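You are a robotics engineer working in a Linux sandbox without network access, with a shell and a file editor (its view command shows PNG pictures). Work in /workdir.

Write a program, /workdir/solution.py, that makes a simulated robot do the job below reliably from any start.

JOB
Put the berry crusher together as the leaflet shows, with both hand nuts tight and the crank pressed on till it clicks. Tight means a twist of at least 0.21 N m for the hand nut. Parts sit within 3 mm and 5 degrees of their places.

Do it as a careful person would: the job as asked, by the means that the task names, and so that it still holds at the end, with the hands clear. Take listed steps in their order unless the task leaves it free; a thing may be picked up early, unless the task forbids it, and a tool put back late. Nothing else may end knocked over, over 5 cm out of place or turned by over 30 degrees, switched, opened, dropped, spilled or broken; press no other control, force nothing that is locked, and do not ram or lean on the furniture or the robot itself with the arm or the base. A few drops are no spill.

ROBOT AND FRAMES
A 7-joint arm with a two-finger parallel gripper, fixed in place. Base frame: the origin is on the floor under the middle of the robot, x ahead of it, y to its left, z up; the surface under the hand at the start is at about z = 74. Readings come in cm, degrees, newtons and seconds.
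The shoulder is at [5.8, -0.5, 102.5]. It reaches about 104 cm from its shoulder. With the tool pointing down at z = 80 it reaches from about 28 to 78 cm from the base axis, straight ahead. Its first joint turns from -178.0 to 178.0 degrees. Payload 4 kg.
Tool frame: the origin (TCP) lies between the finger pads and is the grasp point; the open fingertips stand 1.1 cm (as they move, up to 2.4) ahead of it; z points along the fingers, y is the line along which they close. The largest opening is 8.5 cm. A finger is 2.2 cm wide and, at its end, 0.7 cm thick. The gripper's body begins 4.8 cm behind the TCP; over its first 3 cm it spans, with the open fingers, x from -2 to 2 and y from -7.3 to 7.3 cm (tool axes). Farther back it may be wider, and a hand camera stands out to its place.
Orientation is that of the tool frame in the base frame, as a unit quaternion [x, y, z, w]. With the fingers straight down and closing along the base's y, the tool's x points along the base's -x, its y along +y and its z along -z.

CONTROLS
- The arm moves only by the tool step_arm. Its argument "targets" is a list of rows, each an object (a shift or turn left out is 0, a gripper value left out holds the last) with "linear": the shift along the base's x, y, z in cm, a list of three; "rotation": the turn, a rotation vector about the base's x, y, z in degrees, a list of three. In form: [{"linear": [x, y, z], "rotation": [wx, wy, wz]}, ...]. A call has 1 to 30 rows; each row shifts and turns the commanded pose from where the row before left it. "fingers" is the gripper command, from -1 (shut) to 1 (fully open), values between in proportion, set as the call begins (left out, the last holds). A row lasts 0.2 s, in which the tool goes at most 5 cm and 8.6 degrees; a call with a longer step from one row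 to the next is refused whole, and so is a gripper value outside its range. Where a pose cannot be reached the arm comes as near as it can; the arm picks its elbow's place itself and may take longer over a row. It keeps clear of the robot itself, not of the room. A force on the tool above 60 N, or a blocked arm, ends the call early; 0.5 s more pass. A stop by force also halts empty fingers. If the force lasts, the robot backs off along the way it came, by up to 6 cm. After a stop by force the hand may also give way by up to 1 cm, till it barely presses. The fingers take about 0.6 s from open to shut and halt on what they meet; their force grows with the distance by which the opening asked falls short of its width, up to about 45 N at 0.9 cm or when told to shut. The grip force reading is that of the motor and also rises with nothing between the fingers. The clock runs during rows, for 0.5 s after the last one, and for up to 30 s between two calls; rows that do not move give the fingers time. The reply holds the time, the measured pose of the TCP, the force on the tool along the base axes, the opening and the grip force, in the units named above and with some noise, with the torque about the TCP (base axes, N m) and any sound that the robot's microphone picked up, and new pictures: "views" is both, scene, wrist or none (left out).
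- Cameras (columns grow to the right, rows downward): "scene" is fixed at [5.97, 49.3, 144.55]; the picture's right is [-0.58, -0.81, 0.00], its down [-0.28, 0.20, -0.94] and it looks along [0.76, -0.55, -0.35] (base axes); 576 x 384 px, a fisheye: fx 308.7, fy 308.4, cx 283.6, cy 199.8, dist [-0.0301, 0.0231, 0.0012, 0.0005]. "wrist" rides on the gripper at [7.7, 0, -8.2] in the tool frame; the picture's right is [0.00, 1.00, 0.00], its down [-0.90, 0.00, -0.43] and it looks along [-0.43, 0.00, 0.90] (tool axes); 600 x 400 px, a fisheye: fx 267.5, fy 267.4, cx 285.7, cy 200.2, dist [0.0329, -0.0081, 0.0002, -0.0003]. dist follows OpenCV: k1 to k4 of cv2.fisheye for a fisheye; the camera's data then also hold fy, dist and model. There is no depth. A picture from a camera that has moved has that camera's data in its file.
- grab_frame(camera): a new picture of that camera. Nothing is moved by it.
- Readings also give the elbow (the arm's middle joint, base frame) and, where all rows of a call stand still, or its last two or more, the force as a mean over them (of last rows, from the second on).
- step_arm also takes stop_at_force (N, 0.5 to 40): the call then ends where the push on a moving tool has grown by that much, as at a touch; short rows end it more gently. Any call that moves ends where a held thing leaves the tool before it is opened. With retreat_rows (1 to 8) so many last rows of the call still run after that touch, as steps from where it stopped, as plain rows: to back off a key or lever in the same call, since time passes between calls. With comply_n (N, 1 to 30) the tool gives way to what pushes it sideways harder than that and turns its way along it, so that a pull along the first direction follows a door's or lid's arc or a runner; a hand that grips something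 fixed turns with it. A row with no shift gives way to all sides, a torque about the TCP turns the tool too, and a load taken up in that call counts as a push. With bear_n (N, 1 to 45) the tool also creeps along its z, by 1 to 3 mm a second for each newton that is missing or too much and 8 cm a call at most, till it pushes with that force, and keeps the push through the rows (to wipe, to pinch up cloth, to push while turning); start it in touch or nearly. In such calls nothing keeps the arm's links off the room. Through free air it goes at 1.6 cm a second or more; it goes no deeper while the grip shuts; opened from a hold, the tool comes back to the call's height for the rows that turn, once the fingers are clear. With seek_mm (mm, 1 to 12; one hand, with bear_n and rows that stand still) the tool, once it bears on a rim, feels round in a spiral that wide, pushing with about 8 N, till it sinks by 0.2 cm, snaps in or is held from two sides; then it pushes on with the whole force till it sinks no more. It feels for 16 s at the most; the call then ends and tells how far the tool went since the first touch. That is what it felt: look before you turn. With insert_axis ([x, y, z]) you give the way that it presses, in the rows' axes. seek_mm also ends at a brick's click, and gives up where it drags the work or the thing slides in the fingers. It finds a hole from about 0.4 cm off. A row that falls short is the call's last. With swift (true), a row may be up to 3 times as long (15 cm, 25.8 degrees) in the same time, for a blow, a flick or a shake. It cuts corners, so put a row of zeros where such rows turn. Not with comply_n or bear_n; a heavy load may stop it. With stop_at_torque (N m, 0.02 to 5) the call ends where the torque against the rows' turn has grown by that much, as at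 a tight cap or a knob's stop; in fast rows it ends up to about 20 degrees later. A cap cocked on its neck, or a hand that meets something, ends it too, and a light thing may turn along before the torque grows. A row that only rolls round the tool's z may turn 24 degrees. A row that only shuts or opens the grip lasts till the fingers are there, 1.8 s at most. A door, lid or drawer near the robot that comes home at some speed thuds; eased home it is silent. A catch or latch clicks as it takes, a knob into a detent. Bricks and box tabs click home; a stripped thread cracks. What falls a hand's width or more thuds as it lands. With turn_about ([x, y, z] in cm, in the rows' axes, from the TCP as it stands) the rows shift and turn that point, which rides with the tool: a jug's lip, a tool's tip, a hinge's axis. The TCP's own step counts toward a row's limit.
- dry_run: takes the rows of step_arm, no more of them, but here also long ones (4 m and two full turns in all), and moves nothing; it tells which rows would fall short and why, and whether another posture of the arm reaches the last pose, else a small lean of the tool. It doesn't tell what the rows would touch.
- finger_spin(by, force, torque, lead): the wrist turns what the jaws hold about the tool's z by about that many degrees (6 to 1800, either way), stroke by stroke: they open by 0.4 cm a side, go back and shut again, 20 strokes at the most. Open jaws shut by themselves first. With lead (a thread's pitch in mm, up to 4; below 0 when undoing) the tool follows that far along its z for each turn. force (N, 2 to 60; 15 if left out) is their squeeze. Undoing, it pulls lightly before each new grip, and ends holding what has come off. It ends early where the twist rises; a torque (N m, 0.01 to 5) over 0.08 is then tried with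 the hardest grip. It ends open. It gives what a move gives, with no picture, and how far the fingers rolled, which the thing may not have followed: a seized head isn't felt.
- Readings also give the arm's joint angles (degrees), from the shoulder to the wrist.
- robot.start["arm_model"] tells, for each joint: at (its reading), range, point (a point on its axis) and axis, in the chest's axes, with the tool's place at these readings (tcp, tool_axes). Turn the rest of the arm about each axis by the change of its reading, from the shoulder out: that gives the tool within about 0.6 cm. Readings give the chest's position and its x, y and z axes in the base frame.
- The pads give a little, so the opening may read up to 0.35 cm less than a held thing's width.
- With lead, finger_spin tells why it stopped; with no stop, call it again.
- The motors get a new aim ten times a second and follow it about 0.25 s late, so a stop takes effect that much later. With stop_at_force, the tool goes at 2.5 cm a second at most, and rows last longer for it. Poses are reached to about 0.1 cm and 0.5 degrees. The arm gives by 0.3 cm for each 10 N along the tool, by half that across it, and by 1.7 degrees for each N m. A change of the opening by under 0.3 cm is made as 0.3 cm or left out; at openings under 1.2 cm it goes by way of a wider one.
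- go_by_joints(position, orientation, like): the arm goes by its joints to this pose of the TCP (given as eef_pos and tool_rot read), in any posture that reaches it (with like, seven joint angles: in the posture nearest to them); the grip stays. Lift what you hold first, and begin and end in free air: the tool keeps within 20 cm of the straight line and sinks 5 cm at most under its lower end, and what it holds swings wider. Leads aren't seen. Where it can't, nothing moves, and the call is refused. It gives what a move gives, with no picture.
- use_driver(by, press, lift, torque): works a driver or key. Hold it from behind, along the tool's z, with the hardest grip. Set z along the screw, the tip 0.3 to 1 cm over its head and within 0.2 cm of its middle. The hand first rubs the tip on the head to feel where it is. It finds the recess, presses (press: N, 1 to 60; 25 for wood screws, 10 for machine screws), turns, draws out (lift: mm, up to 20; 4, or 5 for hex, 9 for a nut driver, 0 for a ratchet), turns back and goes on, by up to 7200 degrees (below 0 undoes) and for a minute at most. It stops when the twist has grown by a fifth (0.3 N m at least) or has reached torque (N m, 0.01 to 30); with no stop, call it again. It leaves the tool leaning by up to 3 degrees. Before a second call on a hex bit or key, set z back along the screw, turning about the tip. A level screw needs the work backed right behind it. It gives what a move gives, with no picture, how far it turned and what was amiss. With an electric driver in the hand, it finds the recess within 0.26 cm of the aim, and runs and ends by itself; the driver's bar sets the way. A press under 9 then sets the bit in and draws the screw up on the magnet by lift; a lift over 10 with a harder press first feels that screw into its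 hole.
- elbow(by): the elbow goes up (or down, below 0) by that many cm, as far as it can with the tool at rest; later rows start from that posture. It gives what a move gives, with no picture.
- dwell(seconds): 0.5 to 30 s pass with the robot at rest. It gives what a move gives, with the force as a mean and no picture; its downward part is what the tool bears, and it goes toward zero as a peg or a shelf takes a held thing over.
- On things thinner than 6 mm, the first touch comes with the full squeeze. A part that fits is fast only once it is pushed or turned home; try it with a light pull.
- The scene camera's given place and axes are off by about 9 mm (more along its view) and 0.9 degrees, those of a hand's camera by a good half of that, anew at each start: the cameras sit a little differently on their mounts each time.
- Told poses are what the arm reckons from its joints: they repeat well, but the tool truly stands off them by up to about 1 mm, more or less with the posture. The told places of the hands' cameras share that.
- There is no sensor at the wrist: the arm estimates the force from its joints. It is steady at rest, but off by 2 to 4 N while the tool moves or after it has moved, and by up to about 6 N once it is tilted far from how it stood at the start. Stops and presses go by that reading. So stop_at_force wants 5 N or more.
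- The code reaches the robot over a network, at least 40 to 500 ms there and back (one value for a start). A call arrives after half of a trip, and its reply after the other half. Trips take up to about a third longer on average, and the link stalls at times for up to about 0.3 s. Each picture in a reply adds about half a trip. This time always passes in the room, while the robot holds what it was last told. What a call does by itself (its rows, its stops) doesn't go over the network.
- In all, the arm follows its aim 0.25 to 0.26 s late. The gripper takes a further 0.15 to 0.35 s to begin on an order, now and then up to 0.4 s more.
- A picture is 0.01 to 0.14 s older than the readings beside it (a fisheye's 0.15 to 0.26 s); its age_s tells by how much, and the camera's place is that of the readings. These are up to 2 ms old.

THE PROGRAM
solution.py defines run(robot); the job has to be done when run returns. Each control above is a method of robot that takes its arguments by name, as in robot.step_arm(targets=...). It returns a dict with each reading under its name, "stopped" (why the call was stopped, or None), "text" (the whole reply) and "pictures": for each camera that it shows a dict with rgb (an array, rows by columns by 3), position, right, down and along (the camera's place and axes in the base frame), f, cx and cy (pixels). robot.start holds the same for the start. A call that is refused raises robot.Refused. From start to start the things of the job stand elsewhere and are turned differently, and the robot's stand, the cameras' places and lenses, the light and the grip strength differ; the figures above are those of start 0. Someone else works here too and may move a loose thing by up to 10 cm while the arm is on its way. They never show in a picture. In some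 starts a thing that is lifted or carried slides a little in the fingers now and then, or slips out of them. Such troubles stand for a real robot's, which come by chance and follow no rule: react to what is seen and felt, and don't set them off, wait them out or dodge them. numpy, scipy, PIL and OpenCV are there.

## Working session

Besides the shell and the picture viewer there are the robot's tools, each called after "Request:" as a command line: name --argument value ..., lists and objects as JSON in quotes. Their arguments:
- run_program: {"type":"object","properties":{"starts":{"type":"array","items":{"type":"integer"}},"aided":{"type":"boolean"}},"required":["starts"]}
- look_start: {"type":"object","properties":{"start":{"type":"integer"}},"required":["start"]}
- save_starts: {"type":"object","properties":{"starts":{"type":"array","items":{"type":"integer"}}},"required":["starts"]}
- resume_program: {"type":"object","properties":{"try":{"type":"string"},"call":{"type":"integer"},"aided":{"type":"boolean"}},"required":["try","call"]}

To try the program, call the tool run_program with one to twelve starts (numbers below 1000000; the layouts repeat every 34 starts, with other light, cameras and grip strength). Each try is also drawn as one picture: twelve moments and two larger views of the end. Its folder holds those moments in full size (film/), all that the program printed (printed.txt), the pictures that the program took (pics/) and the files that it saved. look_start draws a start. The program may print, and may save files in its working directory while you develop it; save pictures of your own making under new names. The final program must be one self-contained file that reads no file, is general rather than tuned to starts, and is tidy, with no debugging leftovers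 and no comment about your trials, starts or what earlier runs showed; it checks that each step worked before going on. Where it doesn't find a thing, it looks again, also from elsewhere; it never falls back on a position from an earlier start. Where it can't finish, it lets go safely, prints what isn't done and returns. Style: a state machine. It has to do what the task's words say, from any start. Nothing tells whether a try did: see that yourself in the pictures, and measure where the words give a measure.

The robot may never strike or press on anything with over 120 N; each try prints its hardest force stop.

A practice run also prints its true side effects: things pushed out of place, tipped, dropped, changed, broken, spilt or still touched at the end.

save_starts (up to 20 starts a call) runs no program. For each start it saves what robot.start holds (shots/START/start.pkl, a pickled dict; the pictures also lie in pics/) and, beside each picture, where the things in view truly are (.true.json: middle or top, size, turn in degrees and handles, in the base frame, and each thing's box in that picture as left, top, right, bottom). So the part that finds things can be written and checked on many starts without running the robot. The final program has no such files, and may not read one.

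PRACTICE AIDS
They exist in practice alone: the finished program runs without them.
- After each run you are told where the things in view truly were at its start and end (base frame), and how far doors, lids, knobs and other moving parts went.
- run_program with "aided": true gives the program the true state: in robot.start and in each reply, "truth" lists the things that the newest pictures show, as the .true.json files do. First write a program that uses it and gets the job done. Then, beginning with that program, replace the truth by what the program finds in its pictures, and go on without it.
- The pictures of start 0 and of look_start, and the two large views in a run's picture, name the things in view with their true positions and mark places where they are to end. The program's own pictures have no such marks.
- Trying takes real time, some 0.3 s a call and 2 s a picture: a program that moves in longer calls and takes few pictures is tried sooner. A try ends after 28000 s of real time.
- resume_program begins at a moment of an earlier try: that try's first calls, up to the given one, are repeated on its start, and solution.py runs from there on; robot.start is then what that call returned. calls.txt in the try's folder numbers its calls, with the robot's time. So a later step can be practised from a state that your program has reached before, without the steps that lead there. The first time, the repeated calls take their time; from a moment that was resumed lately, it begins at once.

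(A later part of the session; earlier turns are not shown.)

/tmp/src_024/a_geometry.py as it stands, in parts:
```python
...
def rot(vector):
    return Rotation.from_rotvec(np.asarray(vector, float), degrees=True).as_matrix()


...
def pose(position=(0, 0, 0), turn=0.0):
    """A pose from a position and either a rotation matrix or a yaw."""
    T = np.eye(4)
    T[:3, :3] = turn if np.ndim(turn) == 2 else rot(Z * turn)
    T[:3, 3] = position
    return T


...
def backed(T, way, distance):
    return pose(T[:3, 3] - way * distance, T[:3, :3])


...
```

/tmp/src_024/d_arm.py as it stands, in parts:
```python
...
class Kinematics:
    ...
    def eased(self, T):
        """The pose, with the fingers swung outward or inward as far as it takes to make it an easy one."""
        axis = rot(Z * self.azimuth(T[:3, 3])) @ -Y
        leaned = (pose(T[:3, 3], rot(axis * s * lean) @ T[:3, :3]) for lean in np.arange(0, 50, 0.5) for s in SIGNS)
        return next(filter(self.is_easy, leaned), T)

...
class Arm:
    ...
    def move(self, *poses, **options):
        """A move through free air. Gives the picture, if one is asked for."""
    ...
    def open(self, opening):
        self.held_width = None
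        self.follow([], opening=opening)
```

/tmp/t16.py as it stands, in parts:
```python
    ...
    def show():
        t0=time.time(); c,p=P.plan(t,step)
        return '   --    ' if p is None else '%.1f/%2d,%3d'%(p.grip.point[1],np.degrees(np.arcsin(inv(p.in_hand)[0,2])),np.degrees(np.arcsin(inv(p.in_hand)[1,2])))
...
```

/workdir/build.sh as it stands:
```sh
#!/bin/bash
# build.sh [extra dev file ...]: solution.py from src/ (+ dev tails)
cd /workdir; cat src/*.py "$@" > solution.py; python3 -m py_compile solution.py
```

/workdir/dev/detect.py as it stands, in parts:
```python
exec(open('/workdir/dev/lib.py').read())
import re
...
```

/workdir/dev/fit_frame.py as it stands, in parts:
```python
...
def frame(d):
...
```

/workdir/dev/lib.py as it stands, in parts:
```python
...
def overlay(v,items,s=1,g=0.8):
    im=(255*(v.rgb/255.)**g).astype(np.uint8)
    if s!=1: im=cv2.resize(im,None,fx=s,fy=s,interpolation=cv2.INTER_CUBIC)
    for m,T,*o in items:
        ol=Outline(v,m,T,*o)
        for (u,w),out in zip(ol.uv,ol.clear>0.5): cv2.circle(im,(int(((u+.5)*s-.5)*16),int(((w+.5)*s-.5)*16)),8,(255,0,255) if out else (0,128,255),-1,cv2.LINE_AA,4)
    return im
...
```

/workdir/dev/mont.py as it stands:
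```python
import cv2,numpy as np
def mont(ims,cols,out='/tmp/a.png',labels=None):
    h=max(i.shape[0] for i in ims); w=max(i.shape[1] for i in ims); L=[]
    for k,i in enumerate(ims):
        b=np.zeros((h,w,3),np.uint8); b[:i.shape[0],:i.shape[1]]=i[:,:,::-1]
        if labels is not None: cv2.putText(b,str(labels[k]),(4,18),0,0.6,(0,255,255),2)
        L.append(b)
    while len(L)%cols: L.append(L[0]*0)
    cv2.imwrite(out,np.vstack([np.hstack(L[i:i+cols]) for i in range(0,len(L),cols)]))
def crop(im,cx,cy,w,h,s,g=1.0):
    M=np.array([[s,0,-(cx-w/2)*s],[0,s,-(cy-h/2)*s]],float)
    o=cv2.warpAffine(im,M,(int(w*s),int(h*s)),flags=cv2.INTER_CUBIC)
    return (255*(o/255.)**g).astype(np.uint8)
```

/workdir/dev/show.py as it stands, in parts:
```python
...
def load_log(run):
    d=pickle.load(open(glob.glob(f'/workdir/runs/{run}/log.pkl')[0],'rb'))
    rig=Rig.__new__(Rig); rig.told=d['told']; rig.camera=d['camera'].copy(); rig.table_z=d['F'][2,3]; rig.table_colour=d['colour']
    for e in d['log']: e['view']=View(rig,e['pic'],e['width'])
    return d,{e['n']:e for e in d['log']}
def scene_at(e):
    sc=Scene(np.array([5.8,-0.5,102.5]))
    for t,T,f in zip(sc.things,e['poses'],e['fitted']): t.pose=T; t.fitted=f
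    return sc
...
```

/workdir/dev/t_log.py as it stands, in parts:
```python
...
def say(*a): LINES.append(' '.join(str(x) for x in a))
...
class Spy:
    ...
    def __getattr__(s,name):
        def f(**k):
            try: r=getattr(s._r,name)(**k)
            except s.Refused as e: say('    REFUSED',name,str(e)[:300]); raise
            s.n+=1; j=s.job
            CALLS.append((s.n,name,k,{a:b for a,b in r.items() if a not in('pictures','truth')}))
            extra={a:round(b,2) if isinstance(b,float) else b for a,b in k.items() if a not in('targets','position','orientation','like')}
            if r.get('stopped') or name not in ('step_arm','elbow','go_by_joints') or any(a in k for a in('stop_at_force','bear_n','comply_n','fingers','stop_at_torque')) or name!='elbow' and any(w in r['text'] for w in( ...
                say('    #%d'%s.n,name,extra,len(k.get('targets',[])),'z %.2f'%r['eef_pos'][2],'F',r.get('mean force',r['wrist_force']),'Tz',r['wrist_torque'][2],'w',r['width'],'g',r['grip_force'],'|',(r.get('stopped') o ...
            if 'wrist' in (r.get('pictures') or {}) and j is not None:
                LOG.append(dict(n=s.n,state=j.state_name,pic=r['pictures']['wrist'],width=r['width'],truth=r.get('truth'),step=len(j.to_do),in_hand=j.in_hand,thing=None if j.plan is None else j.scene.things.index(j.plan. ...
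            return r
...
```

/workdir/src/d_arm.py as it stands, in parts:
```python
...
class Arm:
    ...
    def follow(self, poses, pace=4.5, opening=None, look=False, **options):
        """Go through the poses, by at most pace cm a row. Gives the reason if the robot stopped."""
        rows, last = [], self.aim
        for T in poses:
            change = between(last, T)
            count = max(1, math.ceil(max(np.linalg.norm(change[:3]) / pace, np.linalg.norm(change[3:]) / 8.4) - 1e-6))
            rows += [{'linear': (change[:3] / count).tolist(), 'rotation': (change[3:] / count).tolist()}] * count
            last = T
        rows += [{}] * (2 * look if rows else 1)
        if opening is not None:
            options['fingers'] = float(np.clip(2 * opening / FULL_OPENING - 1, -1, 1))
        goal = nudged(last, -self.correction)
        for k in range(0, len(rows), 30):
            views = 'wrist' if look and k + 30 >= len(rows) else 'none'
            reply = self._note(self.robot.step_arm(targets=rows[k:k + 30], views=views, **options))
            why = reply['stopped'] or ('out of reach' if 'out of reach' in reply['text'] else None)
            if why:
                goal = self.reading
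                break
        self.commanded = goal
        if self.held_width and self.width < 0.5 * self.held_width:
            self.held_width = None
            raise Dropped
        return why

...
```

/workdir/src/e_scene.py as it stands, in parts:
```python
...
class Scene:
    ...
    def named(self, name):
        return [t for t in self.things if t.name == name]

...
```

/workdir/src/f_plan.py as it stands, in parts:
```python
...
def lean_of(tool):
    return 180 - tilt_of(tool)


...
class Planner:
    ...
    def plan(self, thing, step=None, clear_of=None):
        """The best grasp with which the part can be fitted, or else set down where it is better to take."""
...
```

```bash
cd /workdir; F='grep -v "^ q \|frame_here"'; echo 103; dev/lg 028_start103 62 76 | cut -c1-170; dev/lg 028_start103 186 206 | cut -c1-170; echo 106;  dev/lg 028_start106 186 212 | cut -c1-200; echo 108; dev/lg 028_start108 204 232 | cut -c1-170; echo 113; dev/lg 028_start113 270 293 | cut -c1-170
```

```text
103
 seated 0.82 [-0.01 -0.03 -0.01] [0.2 0.1 0.6] proud 0.67 at 0.6
> choose #62 t=237 bearing
 at [ 74.78 -19.66 75.7 ] final True lean 6/6 cpu 0.2
 q 0.80 [ 74.7 -19.55 75.7 ] 43.6
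 #67 {fingers: -1.0} 1 z 77.73 F [-0.16, 0.84, -0.92] Tz 0.06 w 2.0 g 36.8 |
 gripped [-0.08 -0.01 0.08] [ 0. 0. -0.1] w 2.0 [0.89 0.94 0.8 ]
 hold slid True [ 0.05 -0. -1.96] [-0. -1.1 -0. ] [0.85 0.86 0.88] was 0.41
 frame_here [0. 0. 0.] [0. 0. 0.] off [ 0.25 -0. -1.28] [-0.2 0.1 0. ]
 hold slid False [-0. 0. -0.] [-0. 0. -0.] [0.89 0.83 0.88] was 0.89
 frame_here [-0.02 0.02 -0.04] [-0. 0. 0.] off [0.02 0.03 0. ] [-0.2 0. 0.1]
 #72 {saf: 16} 14 z 87.53 F [-2.0, 2.0, 4.9] Tz -0.08 w 2.0 g 36.9 |
 left 0.08 off [-0. -0.01 -0.08] [-0.2 0.1 0.1]
 seated 0.78 [-0.02 0.06 -0. ] [0.2 0.1 0.1] proud 0.65 at 0.6
> choose #74 t=267 board
 at [60.86 36.66 77.65] final True lean 0/0 cpu 0.5
 q 0.78 [60.83 36.67 77.65] 105.4
 seated 0.94 [ 0.01 0.03 -0. ] [ 0.1 0.1 -19.6] proud 0.63 at 0.6
> choose #186 t=769 nut
 at [ 75.15 -37.44 75.26] final False up [-0. -0. 1.] -> [0. 0. 1.] at [ 61.65 -38.95 73.96] lean 18/18 cpu 0.6
 q 0.99 [ 75.08 -37.45 75.26] 11.6
 #191 {fingers: -1.0} 1 z 77.49 F [0.37, 0.65, 0.38] Tz -0.13 w 2.63 g 36.8 |
 gripped [ 0.06 -0.01 -0.02] [ 0. -0. -0.] w 2.63 [0.93 0.76 0.71]
 hold slid True [-0.18 0.11 -0.98] [ 0. -29.3 -0. ] [1. 0.86 0.89] was 0.15
> set_aside #193 t=789 nut
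 hold slid False [ 0. -0. -0.] [-0. 0. 0.] [1. 0.82 0.89] was 1.00
> set_down #195 t=798 nut
 #196 {saf: 7} 8 z 77.62 F [-0.4, 0.3, 3.7] Tz -0.32 w 2.63 g 36.4 |
 left -0.01 off [ 0.03 -0.03 0.05] [-0.2 0.1 0.3]
> choose #198 t=805 nut
 at [ 58.76 -41.96 75.25] final True lean 0/0 cpu 0.3
 q 0.88 [ 58.71 -41.87 75.25] -56.7
 #204 {fingers: -1.0} 1 z 77.61 F [0.19, 1.32, 0.65] Tz -0.02 w 2.59 g 36.4 |
 gripped [-0.05 0. 0.03] [-0. 0. -0.] w 2.59 [0.84 0.71 0.79]
106
 seated 0.78 [ 0.03 0. -0. ] [-0. -0. -0.1] proud 0.79 at 0.9
> choose #187 t=751 board
 at [63.86 38.43 77.51] final True lean 0/0 cpu 0.1
 q 0.87 [63.79 38.35 77.51] 76.1
 #192 {fingers: -1.0} 1 z 80.69 F [1.17, -1.42, 1.79] Tz 0.06 w 0.48 g 30.7 |
 #193 {views: none} 4 z 84.79 F [0.4, -1.9, -0.4] Tz 0.0 w 0.0 g 27.2 | stopped in row 4: the held thing left the too
> dropped #193 t=767 board
> look_for #194 t=769 board
 found (array([63.82, 38.43, 77.51]), array([-0., -0., 1.]), 75) last [63.82 38.35 81.61] cpu 0.6
> choose #196 t=777 board
 at [63.82 38.43 77.51] final True lean 0/0 cpu 0.1
> back_off #198 t=786 board
 #199 {saf: 25} 4 z 100.85 F [2.5, -1.5, -0.4] Tz 0.1 w 2.16 g 0.0 |
 #200 {saf: 25} 5 z 104.88 F [0.5, -2.7, 0.1] Tz -0.05 w 2.16 g 0.1 |
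> choose #200 t=792 board
 at [63.82 38.43 77.51] final True lean 0/0 cpu 0.1
 q 0.85 [63.77 38.39 77.51] 75.9
 #206 {fingers: -1.0} 1 z 80.78 F [2.36, -2.16, 0.1] Tz 0.16 w 0.48 g 31.6 |
 gripped [-0.03 0.01 0.06] [ 0. -0. -0.1] w 0.48 [0.83 0.44 0.73]
 hold slid True [0. 0. 0.02] [-0. 0. 0.] [0.96 0.65 0.73] was 0.76
 frame_here [-0.03 -0.05 -0. ] [0. 0. 0.1] off [0.06 0.02 0. ] [ 0.2 -0.3 0.1]
 #211 {saf: 16} 22 z 85.60 F [-1.1, -1.4, 7.5] Tz 0.03 w 0.48 g 31.0 |
 left 0.03 off [-0.02 0.01 -0.03] [0.2 0.2 0. ]
108
 seated 0.86 [ 0.12 -0.01 0.02] [-0.1 0.3 -0.1] proud 0.61 at 0.6
> choose #204 t=1036 crank
 at [53.19 6.15 79.46] final True lean 0/0 cpu 0.7
 q 0.98 [53.17 6.14 79.46] 65.0
 #209 {fingers: -1.0} 1 z 84.25 F [0.01, 0.93, -0.44] Tz 0.23 w 2.59 g 29.9 |
 gripped [-0.09 0.01 0.04] [-0.1 0. 0. ] w 2.59 [0.87 0.99 0.85]
 #211 {views: wrist} 19 z 88.26 F [-1.1, 0.5, -1.7] Tz -0.2 w 0.0 g 22.2 | stopped in row 1: the held thing left the too
> dropped #211 t=1053 crank
> look_for #212 t=1055 crank
 found (array([53.12, 6.15, 79.46]), array([ 0., -0., 1.]), 66) last [53.12 6.17 83.49] cpu 0.7
> choose #215 t=1065 crank
 at [53.12 6.15 79.46] final True lean 0/0 cpu 0.2
 q 0.81 [53.1 6.15 79.46] 65.7
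 #220 {fingers: -1.0} 1 z 84.23 F [0.24, 0.51, -0.81] Tz 0.06 w 2.59 g 29.9 |
 gripped [-0.01 -0.03 0.04] [ 0. 0. -0.2] w 2.59 [0.79 0.97 0.87]
 hold slid False [-0. -0. -0.] [-0. -0. 0.] [0.81 0.98 0.87] was 0.81
 frame_here [-0.03 0.02 -0. ] [-0. -0. -0.] off [-0.05 0.04 0.02] [-0.1 0. 0.1]
 #224 {saf: 16} 12 z 85.60 F [1.4, -0.6, -3.5] Tz -0.01 w 2.59 g 30.0 |
 left 0.54 off [ 0.54 -0.01 0.06] [-0.1 0.1 0.1]
> press #224 t=1093 crank
 #225 {saf: 40} 12 z 85.61 F [10.6, -9.9, -3.8] Tz 0.14 w 2.59 g 29.9 | heard: snap
 left -0.11 off [-0.11 0.05 0.07] [-0.1 0.8 0.5]
 seated 0.98 [-0.03 -0.01 -0.01] [ 0.1 -0. 0.2] proud 0.65 at 0.4
> choose #228 t=1102
> finish #228 t=1102
113
 q 0.82 [58.56 25.85 77.55] 92.6
 #274 {fingers: -1.0} 1 z 80.16 F [1.4, -1.28, 0.49] Tz -0.21 w 7.58 g 43.4 |
 gripped [-0.05 -0.03 0.06] [-0.1 -0.1 -0.1] w 7.58 [0.77 0.88 0.81]
 #276 {views: wrist} 21 z 94.80 F [0.5, -0.7, 0.8] Tz -0.04 w 0.0 g 17.3 | stopped in row 4: the held thing left the too
> dropped #276 t=1285 hopper
> look_for #277 t=1287 hopper
 found (array([58.82, 26.8 , 77.55]), array([ 0., -0., 1.]), 93) last [58.58 25.92 92.18] cpu 4.5
> examine #279 t=1296 hopper
 found (array([58.86, 26.01, 77.57]), array([-0., 0., 1.]), -87) last [58.58 25.92 92.18] cpu 16.1
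> choose #283 t=1320 hopper
 at [58.86 26.01 77.57] final True lean 0/0 cpu 0.0
 q 0.85 [58.81 25.98 77.57] -87.3
 #288 {fingers: -1.0} 1 z 80.13 F [2.26, -1.07, 0.09] Tz -0.17 w 7.58 g 43.5 |
 gripped [0.01 0.05 0.01] [ 0. -0.1 0. ] w 7.58 [0.72 0.89 0.81]
 hold slid True [-0. 0.02 0.1 ] [-0.2 -0. -0. ] [0.86 0.93 0.81] was 0.63
 frame_here [ 0.04 -0.01 -0. ] [-0. 0. -0.] off [ 0.05 -0.03 0.06] [ 0.1 -0.1 -0.2]
 #292 {saf: 16} 13 z 91.32 F [1.5, -1.1, 2.9] Tz 0.03 w 7.58 g 43.2 |
 left 0.05 off [ 0.03 -0.03 -0.05] [ 0.1 0.1 -0.2]
```

```bash
cd /workdir; python3 - <<'EOF'
import pickle,numpy as np
import sys; sys.argv=sys.argv[:1]
exec(open('/workdir/dev/lib.py').read())
d=pickle.load(open('runs/028_start106/log.pkl','rb'))
for n,name,k,r in d['calls']:
    if 194<=n<=199:
        rows=k.get('targets',[])
        print(n,name,len(rows),np.sum([x.get('linear',[0,0,0]) for x in rows],axis=0) if rows else '',np.sum([x.get('rotation',[0,0,0]) for x in rows],axis=0) if rows else '',r['eef_pos'],r['joint angles'],r['stopped'],r['text'][-200:].replace('\n',' / ') if n in(197,198) else '')
EOF
```

```text
194 step_arm 1 [0 0 0] [0 0 0] [63.69, 38.42, 84.78] [31.2, 65.7, -9.8, 32.5, 9.1, 82.2, -50.5] None 
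195 step_arm 10 [-6.148 -4.105 14.16 ] [ -4.844 -12.945 -12.412] [57.51, 34.24, 98.95] [38.6, 41.0, -2.7, 58.8, 15.0, 75.3, -69.8] None 
196 step_arm 20 [-0.005  0.029 -0.019] [  7.993   5.272 119.6  ] [57.5, 34.24, 98.92] [10.2, 46.1, -40.3, 58.5, 16.9, 74.8, 51.5] None 
197 elbow 0   [57.08, 34.16, 97.97] [22.2, 42.3, -11.5, 58.9, -4.8, 74.6, 64.2] None ] / elbow: [32.3, 10.09, 133.71] / out of reach, approached as far as the arm can: row 1 / chest position: [-0.0, -0.01, 102.48] / chest axes: [[1.0, -0.0001, -0.0001], [0.0001, 1.0, 0.0], [0.0001, 0.0, 1.0]]
198 step_arm 20 [ 5.29  -1.145 -2.055] [  -9.513    9.244 -107.482] [62.82, 33.14, 96.8] [39.9, 51.4, 28.0, 43.2, -21.1, 85.3, -35.8] None , -35.8] / elbow: [31.81, 20.71, 128.51] / joints allow a turn about the tool's z of: [150.0, -230.0] / chest position: [-0.01, -0.01, 102.48] / chest axes: [[1.0, 0.0, 0.0], [0.0, 1.0, 0.0], [0.0, 0.0, 1.0]]
199 step_arm 4 [0. 0. 4.] [-0.  0. -0.] [62.8, 33.14, 100.85] [38.5, 51.2, 27.8, 35.6, -20.8, 92.5, -37.2] None 
```

```bash
cd /workdir
cat > dev/t_drop.py <<'EOF'


# ===== development: provoke drops to practise the recovery (not part of the final program)
DROP={'board':2,'idle roller':1,'drive roller':1,'hopper':1}; KEEP=('bearing','board','idle roller','drive roller','hopper'); _dropped=set(); TILT=8
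STEPS=tuple(s for s in STEPS if s.name in KEEP)
def _drop(job):
    t=job.thing; rng=np.random.default_rng(int(abs(job.scene.frame.pose[0,3])*1000)+len(_dropped))
    if not job.plan.final or (id(t) in _dropped) or sum(id(x) in _dropped for x in job.scene.named(t.name))>=DROP.get(t.name,0): return None
    _dropped.add(id(t)); arm=job.arm; T=backed(arm.tool,-Z,rng.uniform(3,12))
    T=job.kinematics.eased(pose(T[:3,3],rot(np.r_[rng.uniform(-TILT,TILT,2),0])@T[:3,:3]))
    arm.move(T); arm.open(min(8.5,arm.width+1.5)); say('  PROVOKED',T[:3,3],round(lean_of(T))); raise Dropped
HOOKS['carry']=_drop
EOF
./build.sh dev/t_log.py dev/t_drop.py; rm -rf runs/00* runs/01[0-8]*/pics
```

```text
(no output)
```

Request:
run_program --starts '[0,3,7,8,12,14]'

```text
start 0: the program ran to its end; ended at 1013 s after 269 calls; force stops 0; side effects: none; picture: runs/029_start0/film.png
truly, at the start (base frame, cm): brass bearing middle [63.4, 10.5, 75.7], turned 72.0 degrees; brass bearing middle [67.9, -24.9, 75.7], turned 83.0 degrees; brass bearing middle [41.9, -11.3, 75.7], turned -123.0 degrees; splash board middle [47.4, 40.4, 77.6], turned -36.0 degrees; splash board middle [44.8, 36.8, 77.6], turned -36.0 degrees; long drive roller middle [56.3, -26.4, 77.2], turned -14.0 degrees; black idle roller middle [49.2, -23.7, 77.2], turned -14.0 degrees; keeper bar middle [70.0, -15.5, 74.9], turned 179.0 degrees; keeper bar middle [56.5, 21.9, 74.9], turned -174.0 degrees; red hopper middle [45.6, 20.6, 77.6], turned 4.0 degrees; hand nut middle [44.3, -56.3, 75.3], turned 10.0 degrees; hand nut middle [64.9, 30.9, 75.3], turned -14.0 degrees; red crank middle [43.2, -42.1, 79.6], turned -72.0 degrees; roller cradle middle [53.0, -24.6, 75.8], turned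 -104.0 degrees; crank rest middle [42.7, -40.6, 77.9], turned -72.0 degrees
truly, at the end (base frame, cm): brass bearing middle [56.7, -8.3, 83.5], turned 90.0 degrees; brass bearing middle [56.7, 2.3, 83.5], turned 90.0 degrees; brass bearing middle [61.4, 2.3, 83.5], turned 90.0 degrees; brass bearing middle [61.4, -8.3, 83.5], turned -90.0 degrees; splash board middle [44.3, 39.5, 76.9], turned -41.0 degrees; splash board middle [41.9, 35.9, 76.6], turned -42.0 degrees; long drive roller middle [56.3, -26.4, 77.2], turned -14.0 degrees; black idle roller middle [49.2, -23.7, 77.2], turned -14.0 degrees; keeper bar middle [56.5, 21.9, 74.9], turned -174.0 degrees; red hopper middle [45.6, 20.6, 77.6], turned 4.0 degrees; hand nut middle [64.9, 30.9, 75.3], turned -14.0 degrees; red crank middle [43.2, -42.1, 79.6], turned -72.0 degrees; board stand middle [46.1, 38.6, 75.2], turned -126.0 degrees
Stopped: keeping a part in sight did not work in 14 tries. Not fitted: board, board, idle roller, drive roller, hopper
left 5 cpu 212 dropped#67(board) look_for#68(board) dropped#86(board) look_for#87(board) look_for#98(board) withdraw#109(board) look_for#111(board) look_for#125(board) withdraw#135(board) look_for#137(board) withdraw#148(board) look_for#150(board) look_for#155(board) withdraw#173(board) look_for#175(board) look_for#179(board) look_for#184(board) look_for#192(board) withdraw#212(board) look_for#214(board) withdraw#223(board) look_for#225(board) look_for#230(board) look_for#236(board) look_for#250(board) withdraw#259(board) look_for#261(board)

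start 3: the program ran to its end; ended at 499 s after 136 calls; force stops 0; side effects: none; picture: runs/029_start3/film.png
truly, at the start (base frame, cm): brass bearing middle [70.7, -17.8, 75.7], turned 77.0 degrees; brass bearing middle [75.1, 20.4, 75.7], turned -132.0 degrees; brass bearing middle [48.1, -10.3, 75.7], turned -83.0 degrees; brass bearing middle [50.4, -3.1, 75.7], turned -118.0 degrees; splash board middle [52.6, 39.2, 77.6], turned 5.0 degrees; splash board middle [53.0, 34.8, 77.6], turned 5.0 degrees; long drive roller middle [63.6, -23.6, 77.2], turned -8.0 degrees; black idle roller middle [56.2, -21.6, 77.2], turned -8.0 degrees; keeper bar middle [48.9, -29.6, 74.9], turned 165.0 degrees; keeper bar middle [66.2, 28.1, 74.9], turned 2.0 degrees; red hopper middle [52.7, 15.9, 77.6], turned 8.0 degrees; hand nut middle [46.0, -22.0, 75.3], turned -4.0 degrees; hand nut middle [75.0, 15.2, 75.3], turned -138.0 degrees; red crank middle [60.3, -45.3, 79.6], turned -56.0 degrees; board stand middle [52.8, 37.0, 75.2], turned -85.0 degrees
truly, at the end (base frame, cm): brass bearing middle [66.4, 2.3, 83.5], turned 90.0 degrees; brass bearing middle [61.7, 2.3, 83.5], turned -90.0 degrees; brass bearing middle [61.7, -8.3, 83.5], turned 90.0 degrees; brass bearing middle [66.4, -8.4, 83.5], turned 90.0 degrees; splash board middle [52.6, 39.4, 77.6], turned 5.0 degrees; splash board middle [53.0, 36.9, 77.8], turned 5.0 degrees; long drive roller middle [63.6, -23.6, 77.2], turned -8.0 degrees; black idle roller middle [56.2, -21.6, 77.2], turned -8.0 degrees; keeper bar middle [48.9, -29.6, 74.9], turned 165.0 degrees; keeper bar middle [66.2, 28.1, 74.9], turned 2.0 degrees; red hopper middle [52.7, 15.9, 77.6], turned 8.0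 degrees; hand nut middle [46.0, -22.0, 75.3], turned -4.0 degrees; hand nut middle [75.0, 15.2, 75.3], turned -138.0 degrees; red crank middle [60.3, -45.3, 79.6], turned -56.0 degrees; board stand middle [52.8, 37.0, 75.2], turned -85.0 degrees
Stopped: finding a grasp of the board did not work in 9 tries. Not fitted: board, board, idle roller, drive roller, hopper
left 5 cpu 88 dropped#47(bearing) look_for#48(bearing) dropped#88(board) look_for#89(board) look_for#95(board) look_for#98(board) look_for#102(board) look_for#110(board) look_for#113(board) look_for#118(board) look_for#120(board) look_for#129(board) look_for#131(board)

start 7: the program ran to its end; ended at 1120 s after 227 calls; force stops 0; side effects: none; picture: runs/029_start7/film.png
truly, at the start (base frame, cm): brass bearing middle [43.0, 18.9, 75.7], turned -68.0 degrees; brass bearing middle [40.5, 56.0, 75.7], turned 29.0 degrees; brass bearing middle [53.8, 12.5, 75.7], turned -25.0 degrees; brass bearing middle [62.3, -4.1, 75.7], turned -176.0 degrees; splash board middle [12.7, 50.2, 77.6], turned 43.0 degrees; splash board middle [15.8, 47.0, 77.6], turned 43.0 degrees; long drive roller middle [71.0, 7.3, 77.2], turned 45.0 degrees; black idle roller middle [64.9, 2.6, 77.2], turned 45.0 degrees; keeper bar middle [72.6, 16.8, 74.9], turned -156.0 degrees; keeper bar middle [47.8, 44.3, 74.9], turned -168.0 degrees; red hopper middle [31.1, 37.9, 77.6], turned 53.0 degrees; hand nut middle [60.2, 19.8, 75.3], turned 3.0 degrees; hand nut middle [42.2, 63.2, 75.3], turned -165.0 degrees; red crank middle [75.6, -9.9, 79.6], turned -52.0 degrees; roller cradle middle [67.7, 5.4, 75.8], turned -45.0 degrees; crank rest middle [74.6, -8.7, 77.9], turned -52.0 degrees
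truly, at the end (base frame, cm): brass bearing middle [56.5, 23.6, 83.5], turned -45.0 degrees; brass bearing middle [52.4, 34.4, 83.5], turned -45.0 degrees; brass bearing middle [49.0, 31.1, 83.5], turned 135.0 degrees; brass bearing middle [59.9, 26.9, 83.5], turned -45.0 degrees; splash board middle [9.2, 52.7, 74.2], turned 43.0 degrees; splash board middle [-14.2, 14.8, 4.8], turned 41.0 degrees; long drive roller middle [71.0, 7.3, 77.2], turned 45.0 degrees; black idle roller middle [64.9, 2.6, 77.2], turned 45.0 degrees; keeper bar middle [72.6, 16.8, 74.9], turned -156.0 degrees; keeper bar middle [47.8, 44.3, 74.9], turned -168.0 degrees; red hopper middle [31.1, 37.9, 77.6], turned 53.0 degrees; board stand middle [14.3, 48.5, 75.2], turned -46.0 degrees
Stopped: finding a grasp of the board did not work in 9 tries. Not fitted: board, board, idle roller, drive roller, hopper
left 5 cpu 293 dropped#72(board) look_for#73(board) look_for#79(board) look_for#87(board) look_for#91(board) dropped#112(board) look_for#113(board) look_for#121(board) look_for#128(board) look_for#136(board) look_for#147(board) look_for#155(board) look_for#163(board) look_for#170(board) look_for#182(board) look_for#190(board) look_for#197(board) look_for#204(board) look_for#218(board)

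start 8: the program ran to its end; ended at 1144 s after 241 calls; force stops 0; side effects: cr board0 on the floor; picture: runs/029_start8/film.png
truly, at the start (base frame, cm): brass bearing middle [44.1, 19.4, 75.7], turned 22.0 degrees; brass bearing middle [58.5, 48.1, 75.7], turned -166.0 degrees; brass bearing middle [40.9, -5.6, 75.7], turned 172.0 degrees; brass bearing middle [73.9, 9.2, 75.7], turned -83.0 degrees; splash board middle [45.3, 50.3, 77.6], turned 0.0 degrees; splash board middle [45.4, 45.9, 77.6], turned 0.0 degrees; long drive roller middle [60.3, -22.1, 77.2], turned 1.0 degrees; black idle roller middle [52.7, -21.3, 77.2], turned 1.0 degrees; keeper bar middle [66.8, -5.9, 74.9], turned 63.0 degrees; keeper bar middle [44.9, 6.3, 74.9], turned 34.0 degrees; red hopper middle [61.1, 31.0, 77.6], turned -60.0 degrees; hand nut middle [66.6, -20.4, 75.3], turned -62.0 degrees; hand nut middle [58.1, 58.4, 75.3], turned -39.0 degrees; red crank middle [53.2, -38.2, 79.6], turned -76.0 degrees
truly, at the end (base frame, cm): brass bearing middle [61.4, 12.3, 83.5], turned -90.0 degrees; brass bearing middle [56.7, 1.7, 83.5], turned 90.0 degrees; brass bearing middle [61.4, 1.7, 83.5], turned -90.0 degrees; brass bearing middle [56.7, 12.3, 83.5], turned -90.0 degrees; splash board middle [4.6, 33.2, 0.2], turned 114.0 degrees; splash board middle [47.1, 41.5, 74.2], turned -1.0 degrees; long drive roller middle [60.3, -22.1, 77.2], turned 1.0 degrees; black idle roller middle [52.7, -21.3, 77.2], turned 1.0 degrees; keeper bar middle [66.8, -5.9, 74.9], turned 63.0 degrees; keeper bar middle [44.9, 6.3, 74.9], turned 34.0 degrees; red hopper middle [61.1, 31.0, 77.6], turned -60.0 degrees; hand nut middle [66.6, -20.4, 75.3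], turned -62.0 degrees; hand nut middle [58.1, 58.4, 75.3], turned -39.0 degrees; red crank middle [53.2, -38.2, 79.6], turned -76.0 degrees; leaflet middle [89.2, 20.0, 87.3], turned -87.0 degrees
Stopped: finding the board did not work in 20 tries. Not fitted: board, board, idle roller, drive roller, hopper
left 5 cpu 298 dropped#71(board) look_for#72(board) dropped#87(board) look_for#88(board) look_for#96(board) look_for#105(board) look_for#115(board) look_for#127(board) withdraw#138(board) look_for#140(board) look_for#147(board) look_for#159(board) look_for#169(board) look_for#174(board) look_for#176(board) look_for#189(board) look_for#191(board) look_for#194(board) withdraw#208(board) look_for#210(board) look_for#221(board) look_for#224(board) look_for#229(board) look_for#231(board) look_for#239(board)

start 12: the program ran to its end; ended at 900 s after 273 calls; force stops 0; side effects: none; picture: runs/029_start12/film.png
truly, at the start (base frame, cm): brass bearing middle [55.3, 9.9, 75.7], turned 130.0 degrees; brass bearing middle [48.9, -36.6, 75.7], turned 7.0 degrees; brass bearing middle [41.1, -11.3, 75.7], turned -9.0 degrees; brass bearing middle [58.5, 0.9, 75.7], turned 117.0 degrees; splash board middle [52.2, 24.6, 77.6], turned 24.0 degrees; splash board middle [54.0, 20.6, 77.6], turned 24.0 degrees; long drive roller middle [61.4, -54.7, 77.2], turned 9.0 degrees; black idle roller middle [53.7, -54.9, 77.2], turned 9.0 degrees; keeper bar middle [66.3, -32.6, 74.9], turned -31.0 degrees; keeper bar middle [67.1, -13.9, 74.9], turned -162.0 degrees; red hopper middle [42.3, 1.7, 77.6], turned 4.0 degrees; hand nut middle [40.7, -42.5, 75.3], turned 94.0 degrees; hand nut middle [72.7, 13.3, 75.3], turned 144.0 degrees; red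 crank middle [38.7, -66.1, 79.6], turned -95.0 degrees; board stand middle [53.1, 22.6, 75.2], turned -66.0 degrees
truly, at the end (base frame, cm): brass bearing middle [56.4, -28.3, 83.5], turned 90.0 degrees; brass bearing middle [51.7, -17.7, 83.5], turned 90.0 degrees; brass bearing middle [51.7, -28.3, 83.5], turned 90.0 degrees; brass bearing middle [56.4, -17.7, 83.5], turned 90.0 degrees; splash board middle [54.3, 15.6, 74.2], turned 19.0 degrees; splash board middle [42.5, 19.4, 79.2], turned -11.0 degrees; long drive roller middle [61.4, -54.7, 77.2], turned 9.0 degrees; black idle roller middle [53.7, -54.9, 77.2], turned 9.0 degrees; keeper bar middle [66.3, -32.6, 74.9], turned -31.0 degrees; keeper bar middle [67.1, -13.9, 74.9], turned -162.0 degrees; red hopper middle [42.3, 1.7, 77.6], turned 4.0 degrees; hand nut middle [40.7, -42.5, 75.3], turned 94.0 degrees; hand nut middle [72.7, 13.3, 75.3], turned 144.0 degrees; red crank middle [38.7, -66.1, 79.6], turned -95.0 degrees; board stand middle [53.0, 22.6, 75.2], turned -66.0 degrees
Stopped: moving freely did not work in 5 tries. Not fitted: board, board, idle roller, drive roller, hopper
left 5 cpu 153 dropped#69(board) look_for#70(board) look_for#78(board) dropped#88(board) look_for#89(board) withdraw#101(board) look_for#103(board) withdraw#121(board) look_for#123(board) withdraw#136(board) look_for#138(board) withdraw#149(board) look_for#151(board) withdraw#162(board) look_for#164(board) withdraw#183(board) look_for#185(board) withdraw#194(board) look_for#196(board) withdraw#203(board) look_for#205(board) withdraw#213(board) look_for#215(board) slid#234(board 0.11 1) back_off#251(board) back_off#255(board) back_off#259(board) back_off#263(board) back_off#267(board) back_off#271(board)

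start 14: the program ran to its end; ended at 559 s after 204 calls; force stops 0; side effects: none; picture: runs/029_start14/film.png
truly, at the start (base frame, cm): brass bearing middle [75.6, 25.8, 75.7], turned -4.0 degrees; brass bearing middle [63.9, 11.2, 75.7], turned -78.0 degrees; brass bearing middle [64.3, -22.9, 75.7], turned 5.0 degrees; brass bearing middle [70.9, -24.4, 75.7], turned -76.0 degrees; splash board middle [53.3, 35.9, 77.6], turned 19.0 degrees; splash board middle [54.7, 31.8, 77.6], turned 19.0 degrees; long drive roller middle [56.4, -31.8, 77.2], turned 1.0 degrees; black idle roller middle [48.8, -31.0, 77.2], turned 1.0 degrees; keeper bar middle [48.5, -16.3, 74.9], turned 150.0 degrees; keeper bar middle [73.3, 18.1, 74.9], turned -125.0 degrees; red hopper middle [50.7, 11.4, 77.6], turned 3.0 degrees; hand nut middle [49.3, -42.7, 75.3], turned 38.0 degrees; hand nut middle [50.3, -8.5, 75.3], turned 14.0 degrees; red crank middle [50.0, -54.1, 79.6], turned -54.0 degrees; board stand middle [54.0, 33.9, 75.2], turned -71.0 degrees
truly, at the end (base frame, cm): brass bearing middle [61.7, -13.3, 83.5], turned -90.0 degrees; brass bearing middle [66.4, -2.7, 83.5], turned -90.0 degrees; brass bearing middle [61.7, -2.7, 83.5], turned 90.0 degrees; brass bearing middle [66.4, -13.3, 83.5], turned -90.0 degrees; splash board middle [58.5, -8.1, 82.4], turned -90.0 degrees; long drive roller middle [61.7, -9.0, 83.5], turned 0.0 degrees; black idle roller middle [66.4, -8.1, 83.5], turned 0.0 degrees; keeper bar middle [48.5, -16.3, 74.9], turned 150.0 degrees; keeper bar middle [73.3, 18.1, 74.9], turned -125.0 degrees; red hopper middle [64.0, -8.0, 88.8], turned -90.0 degrees; hand nut middle [49.3, -42.7, 75.3], turned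 38.0 degrees; hand nut middle [50.3, -8.5, 75.3], turned 14.0 degrees; red crank middle [50.0, -54.1, 79.6], turned -54.0 degrees; leaflet middle [95.4, -13.9, 87.3], turned -78.0 degrees; roller cradle middle [52.6, -30.8, 75.8], turned -88.0 degrees
The berry crusher is put together.
left 0 cpu 86 dropped#43(bearing) look_for#44(bearing) dropped#80(board) look_for#81(board) dropped#106(board) look_for#107(board) dropped#132(idle roller) look_for#133(idle roller) dropped#155(drive roller) look_for#156(drive roller) slid#172(drive roller 0.46 0) dropped#184(hopper) look_for#185(hopper) slid#198(hopper 0.13 0)
```

```bash
cd /workdir; cat > dev/multi.py <<'EOF'
"""multi.py RUN:n ... : zoomed pictures round the lost/current thing, with overlay of all boards"""
import sys; args=sys.argv[1:]; sys.argv=sys.argv[:1]
exec(open('/workdir/dev/show.py').read())
ims=[];lab=[];cache={}
for a in args:
    if a.startswith('-'): continue
    run,n=a.split(':'); run=run[:3]+'_start'+run[4:]
    if run not in cache: cache[run]=load_log(run)
    d,L=cache[run]; n=list(L)[int(n)] if n.startswith('-') else min(L,key=lambda k:abs(k-int(n)))
    e=L[n]; sc=scene_at(e)
    items=[(t.model,t.pose) for t in sc.things[2:] if t.pose is not None] if '-o' in args else []
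    im=overlay(e['view'],items,2)
    ims.append(cv2.resize(im[100:700,250:950],None,fx=0.85,fy=0.85,interpolation=cv2.INTER_AREA)); lab.append('%s %d %s'%(run,n,e['state']))
mont(ims,3,labels=lab)
EOF
python3 dev/multi.py 029_0:92 029_0:108 029_3:94 029_3:93 029_7:78 029_8:77 029_8:94 029_12:76 029_12:100
```

```text
(no output)
```

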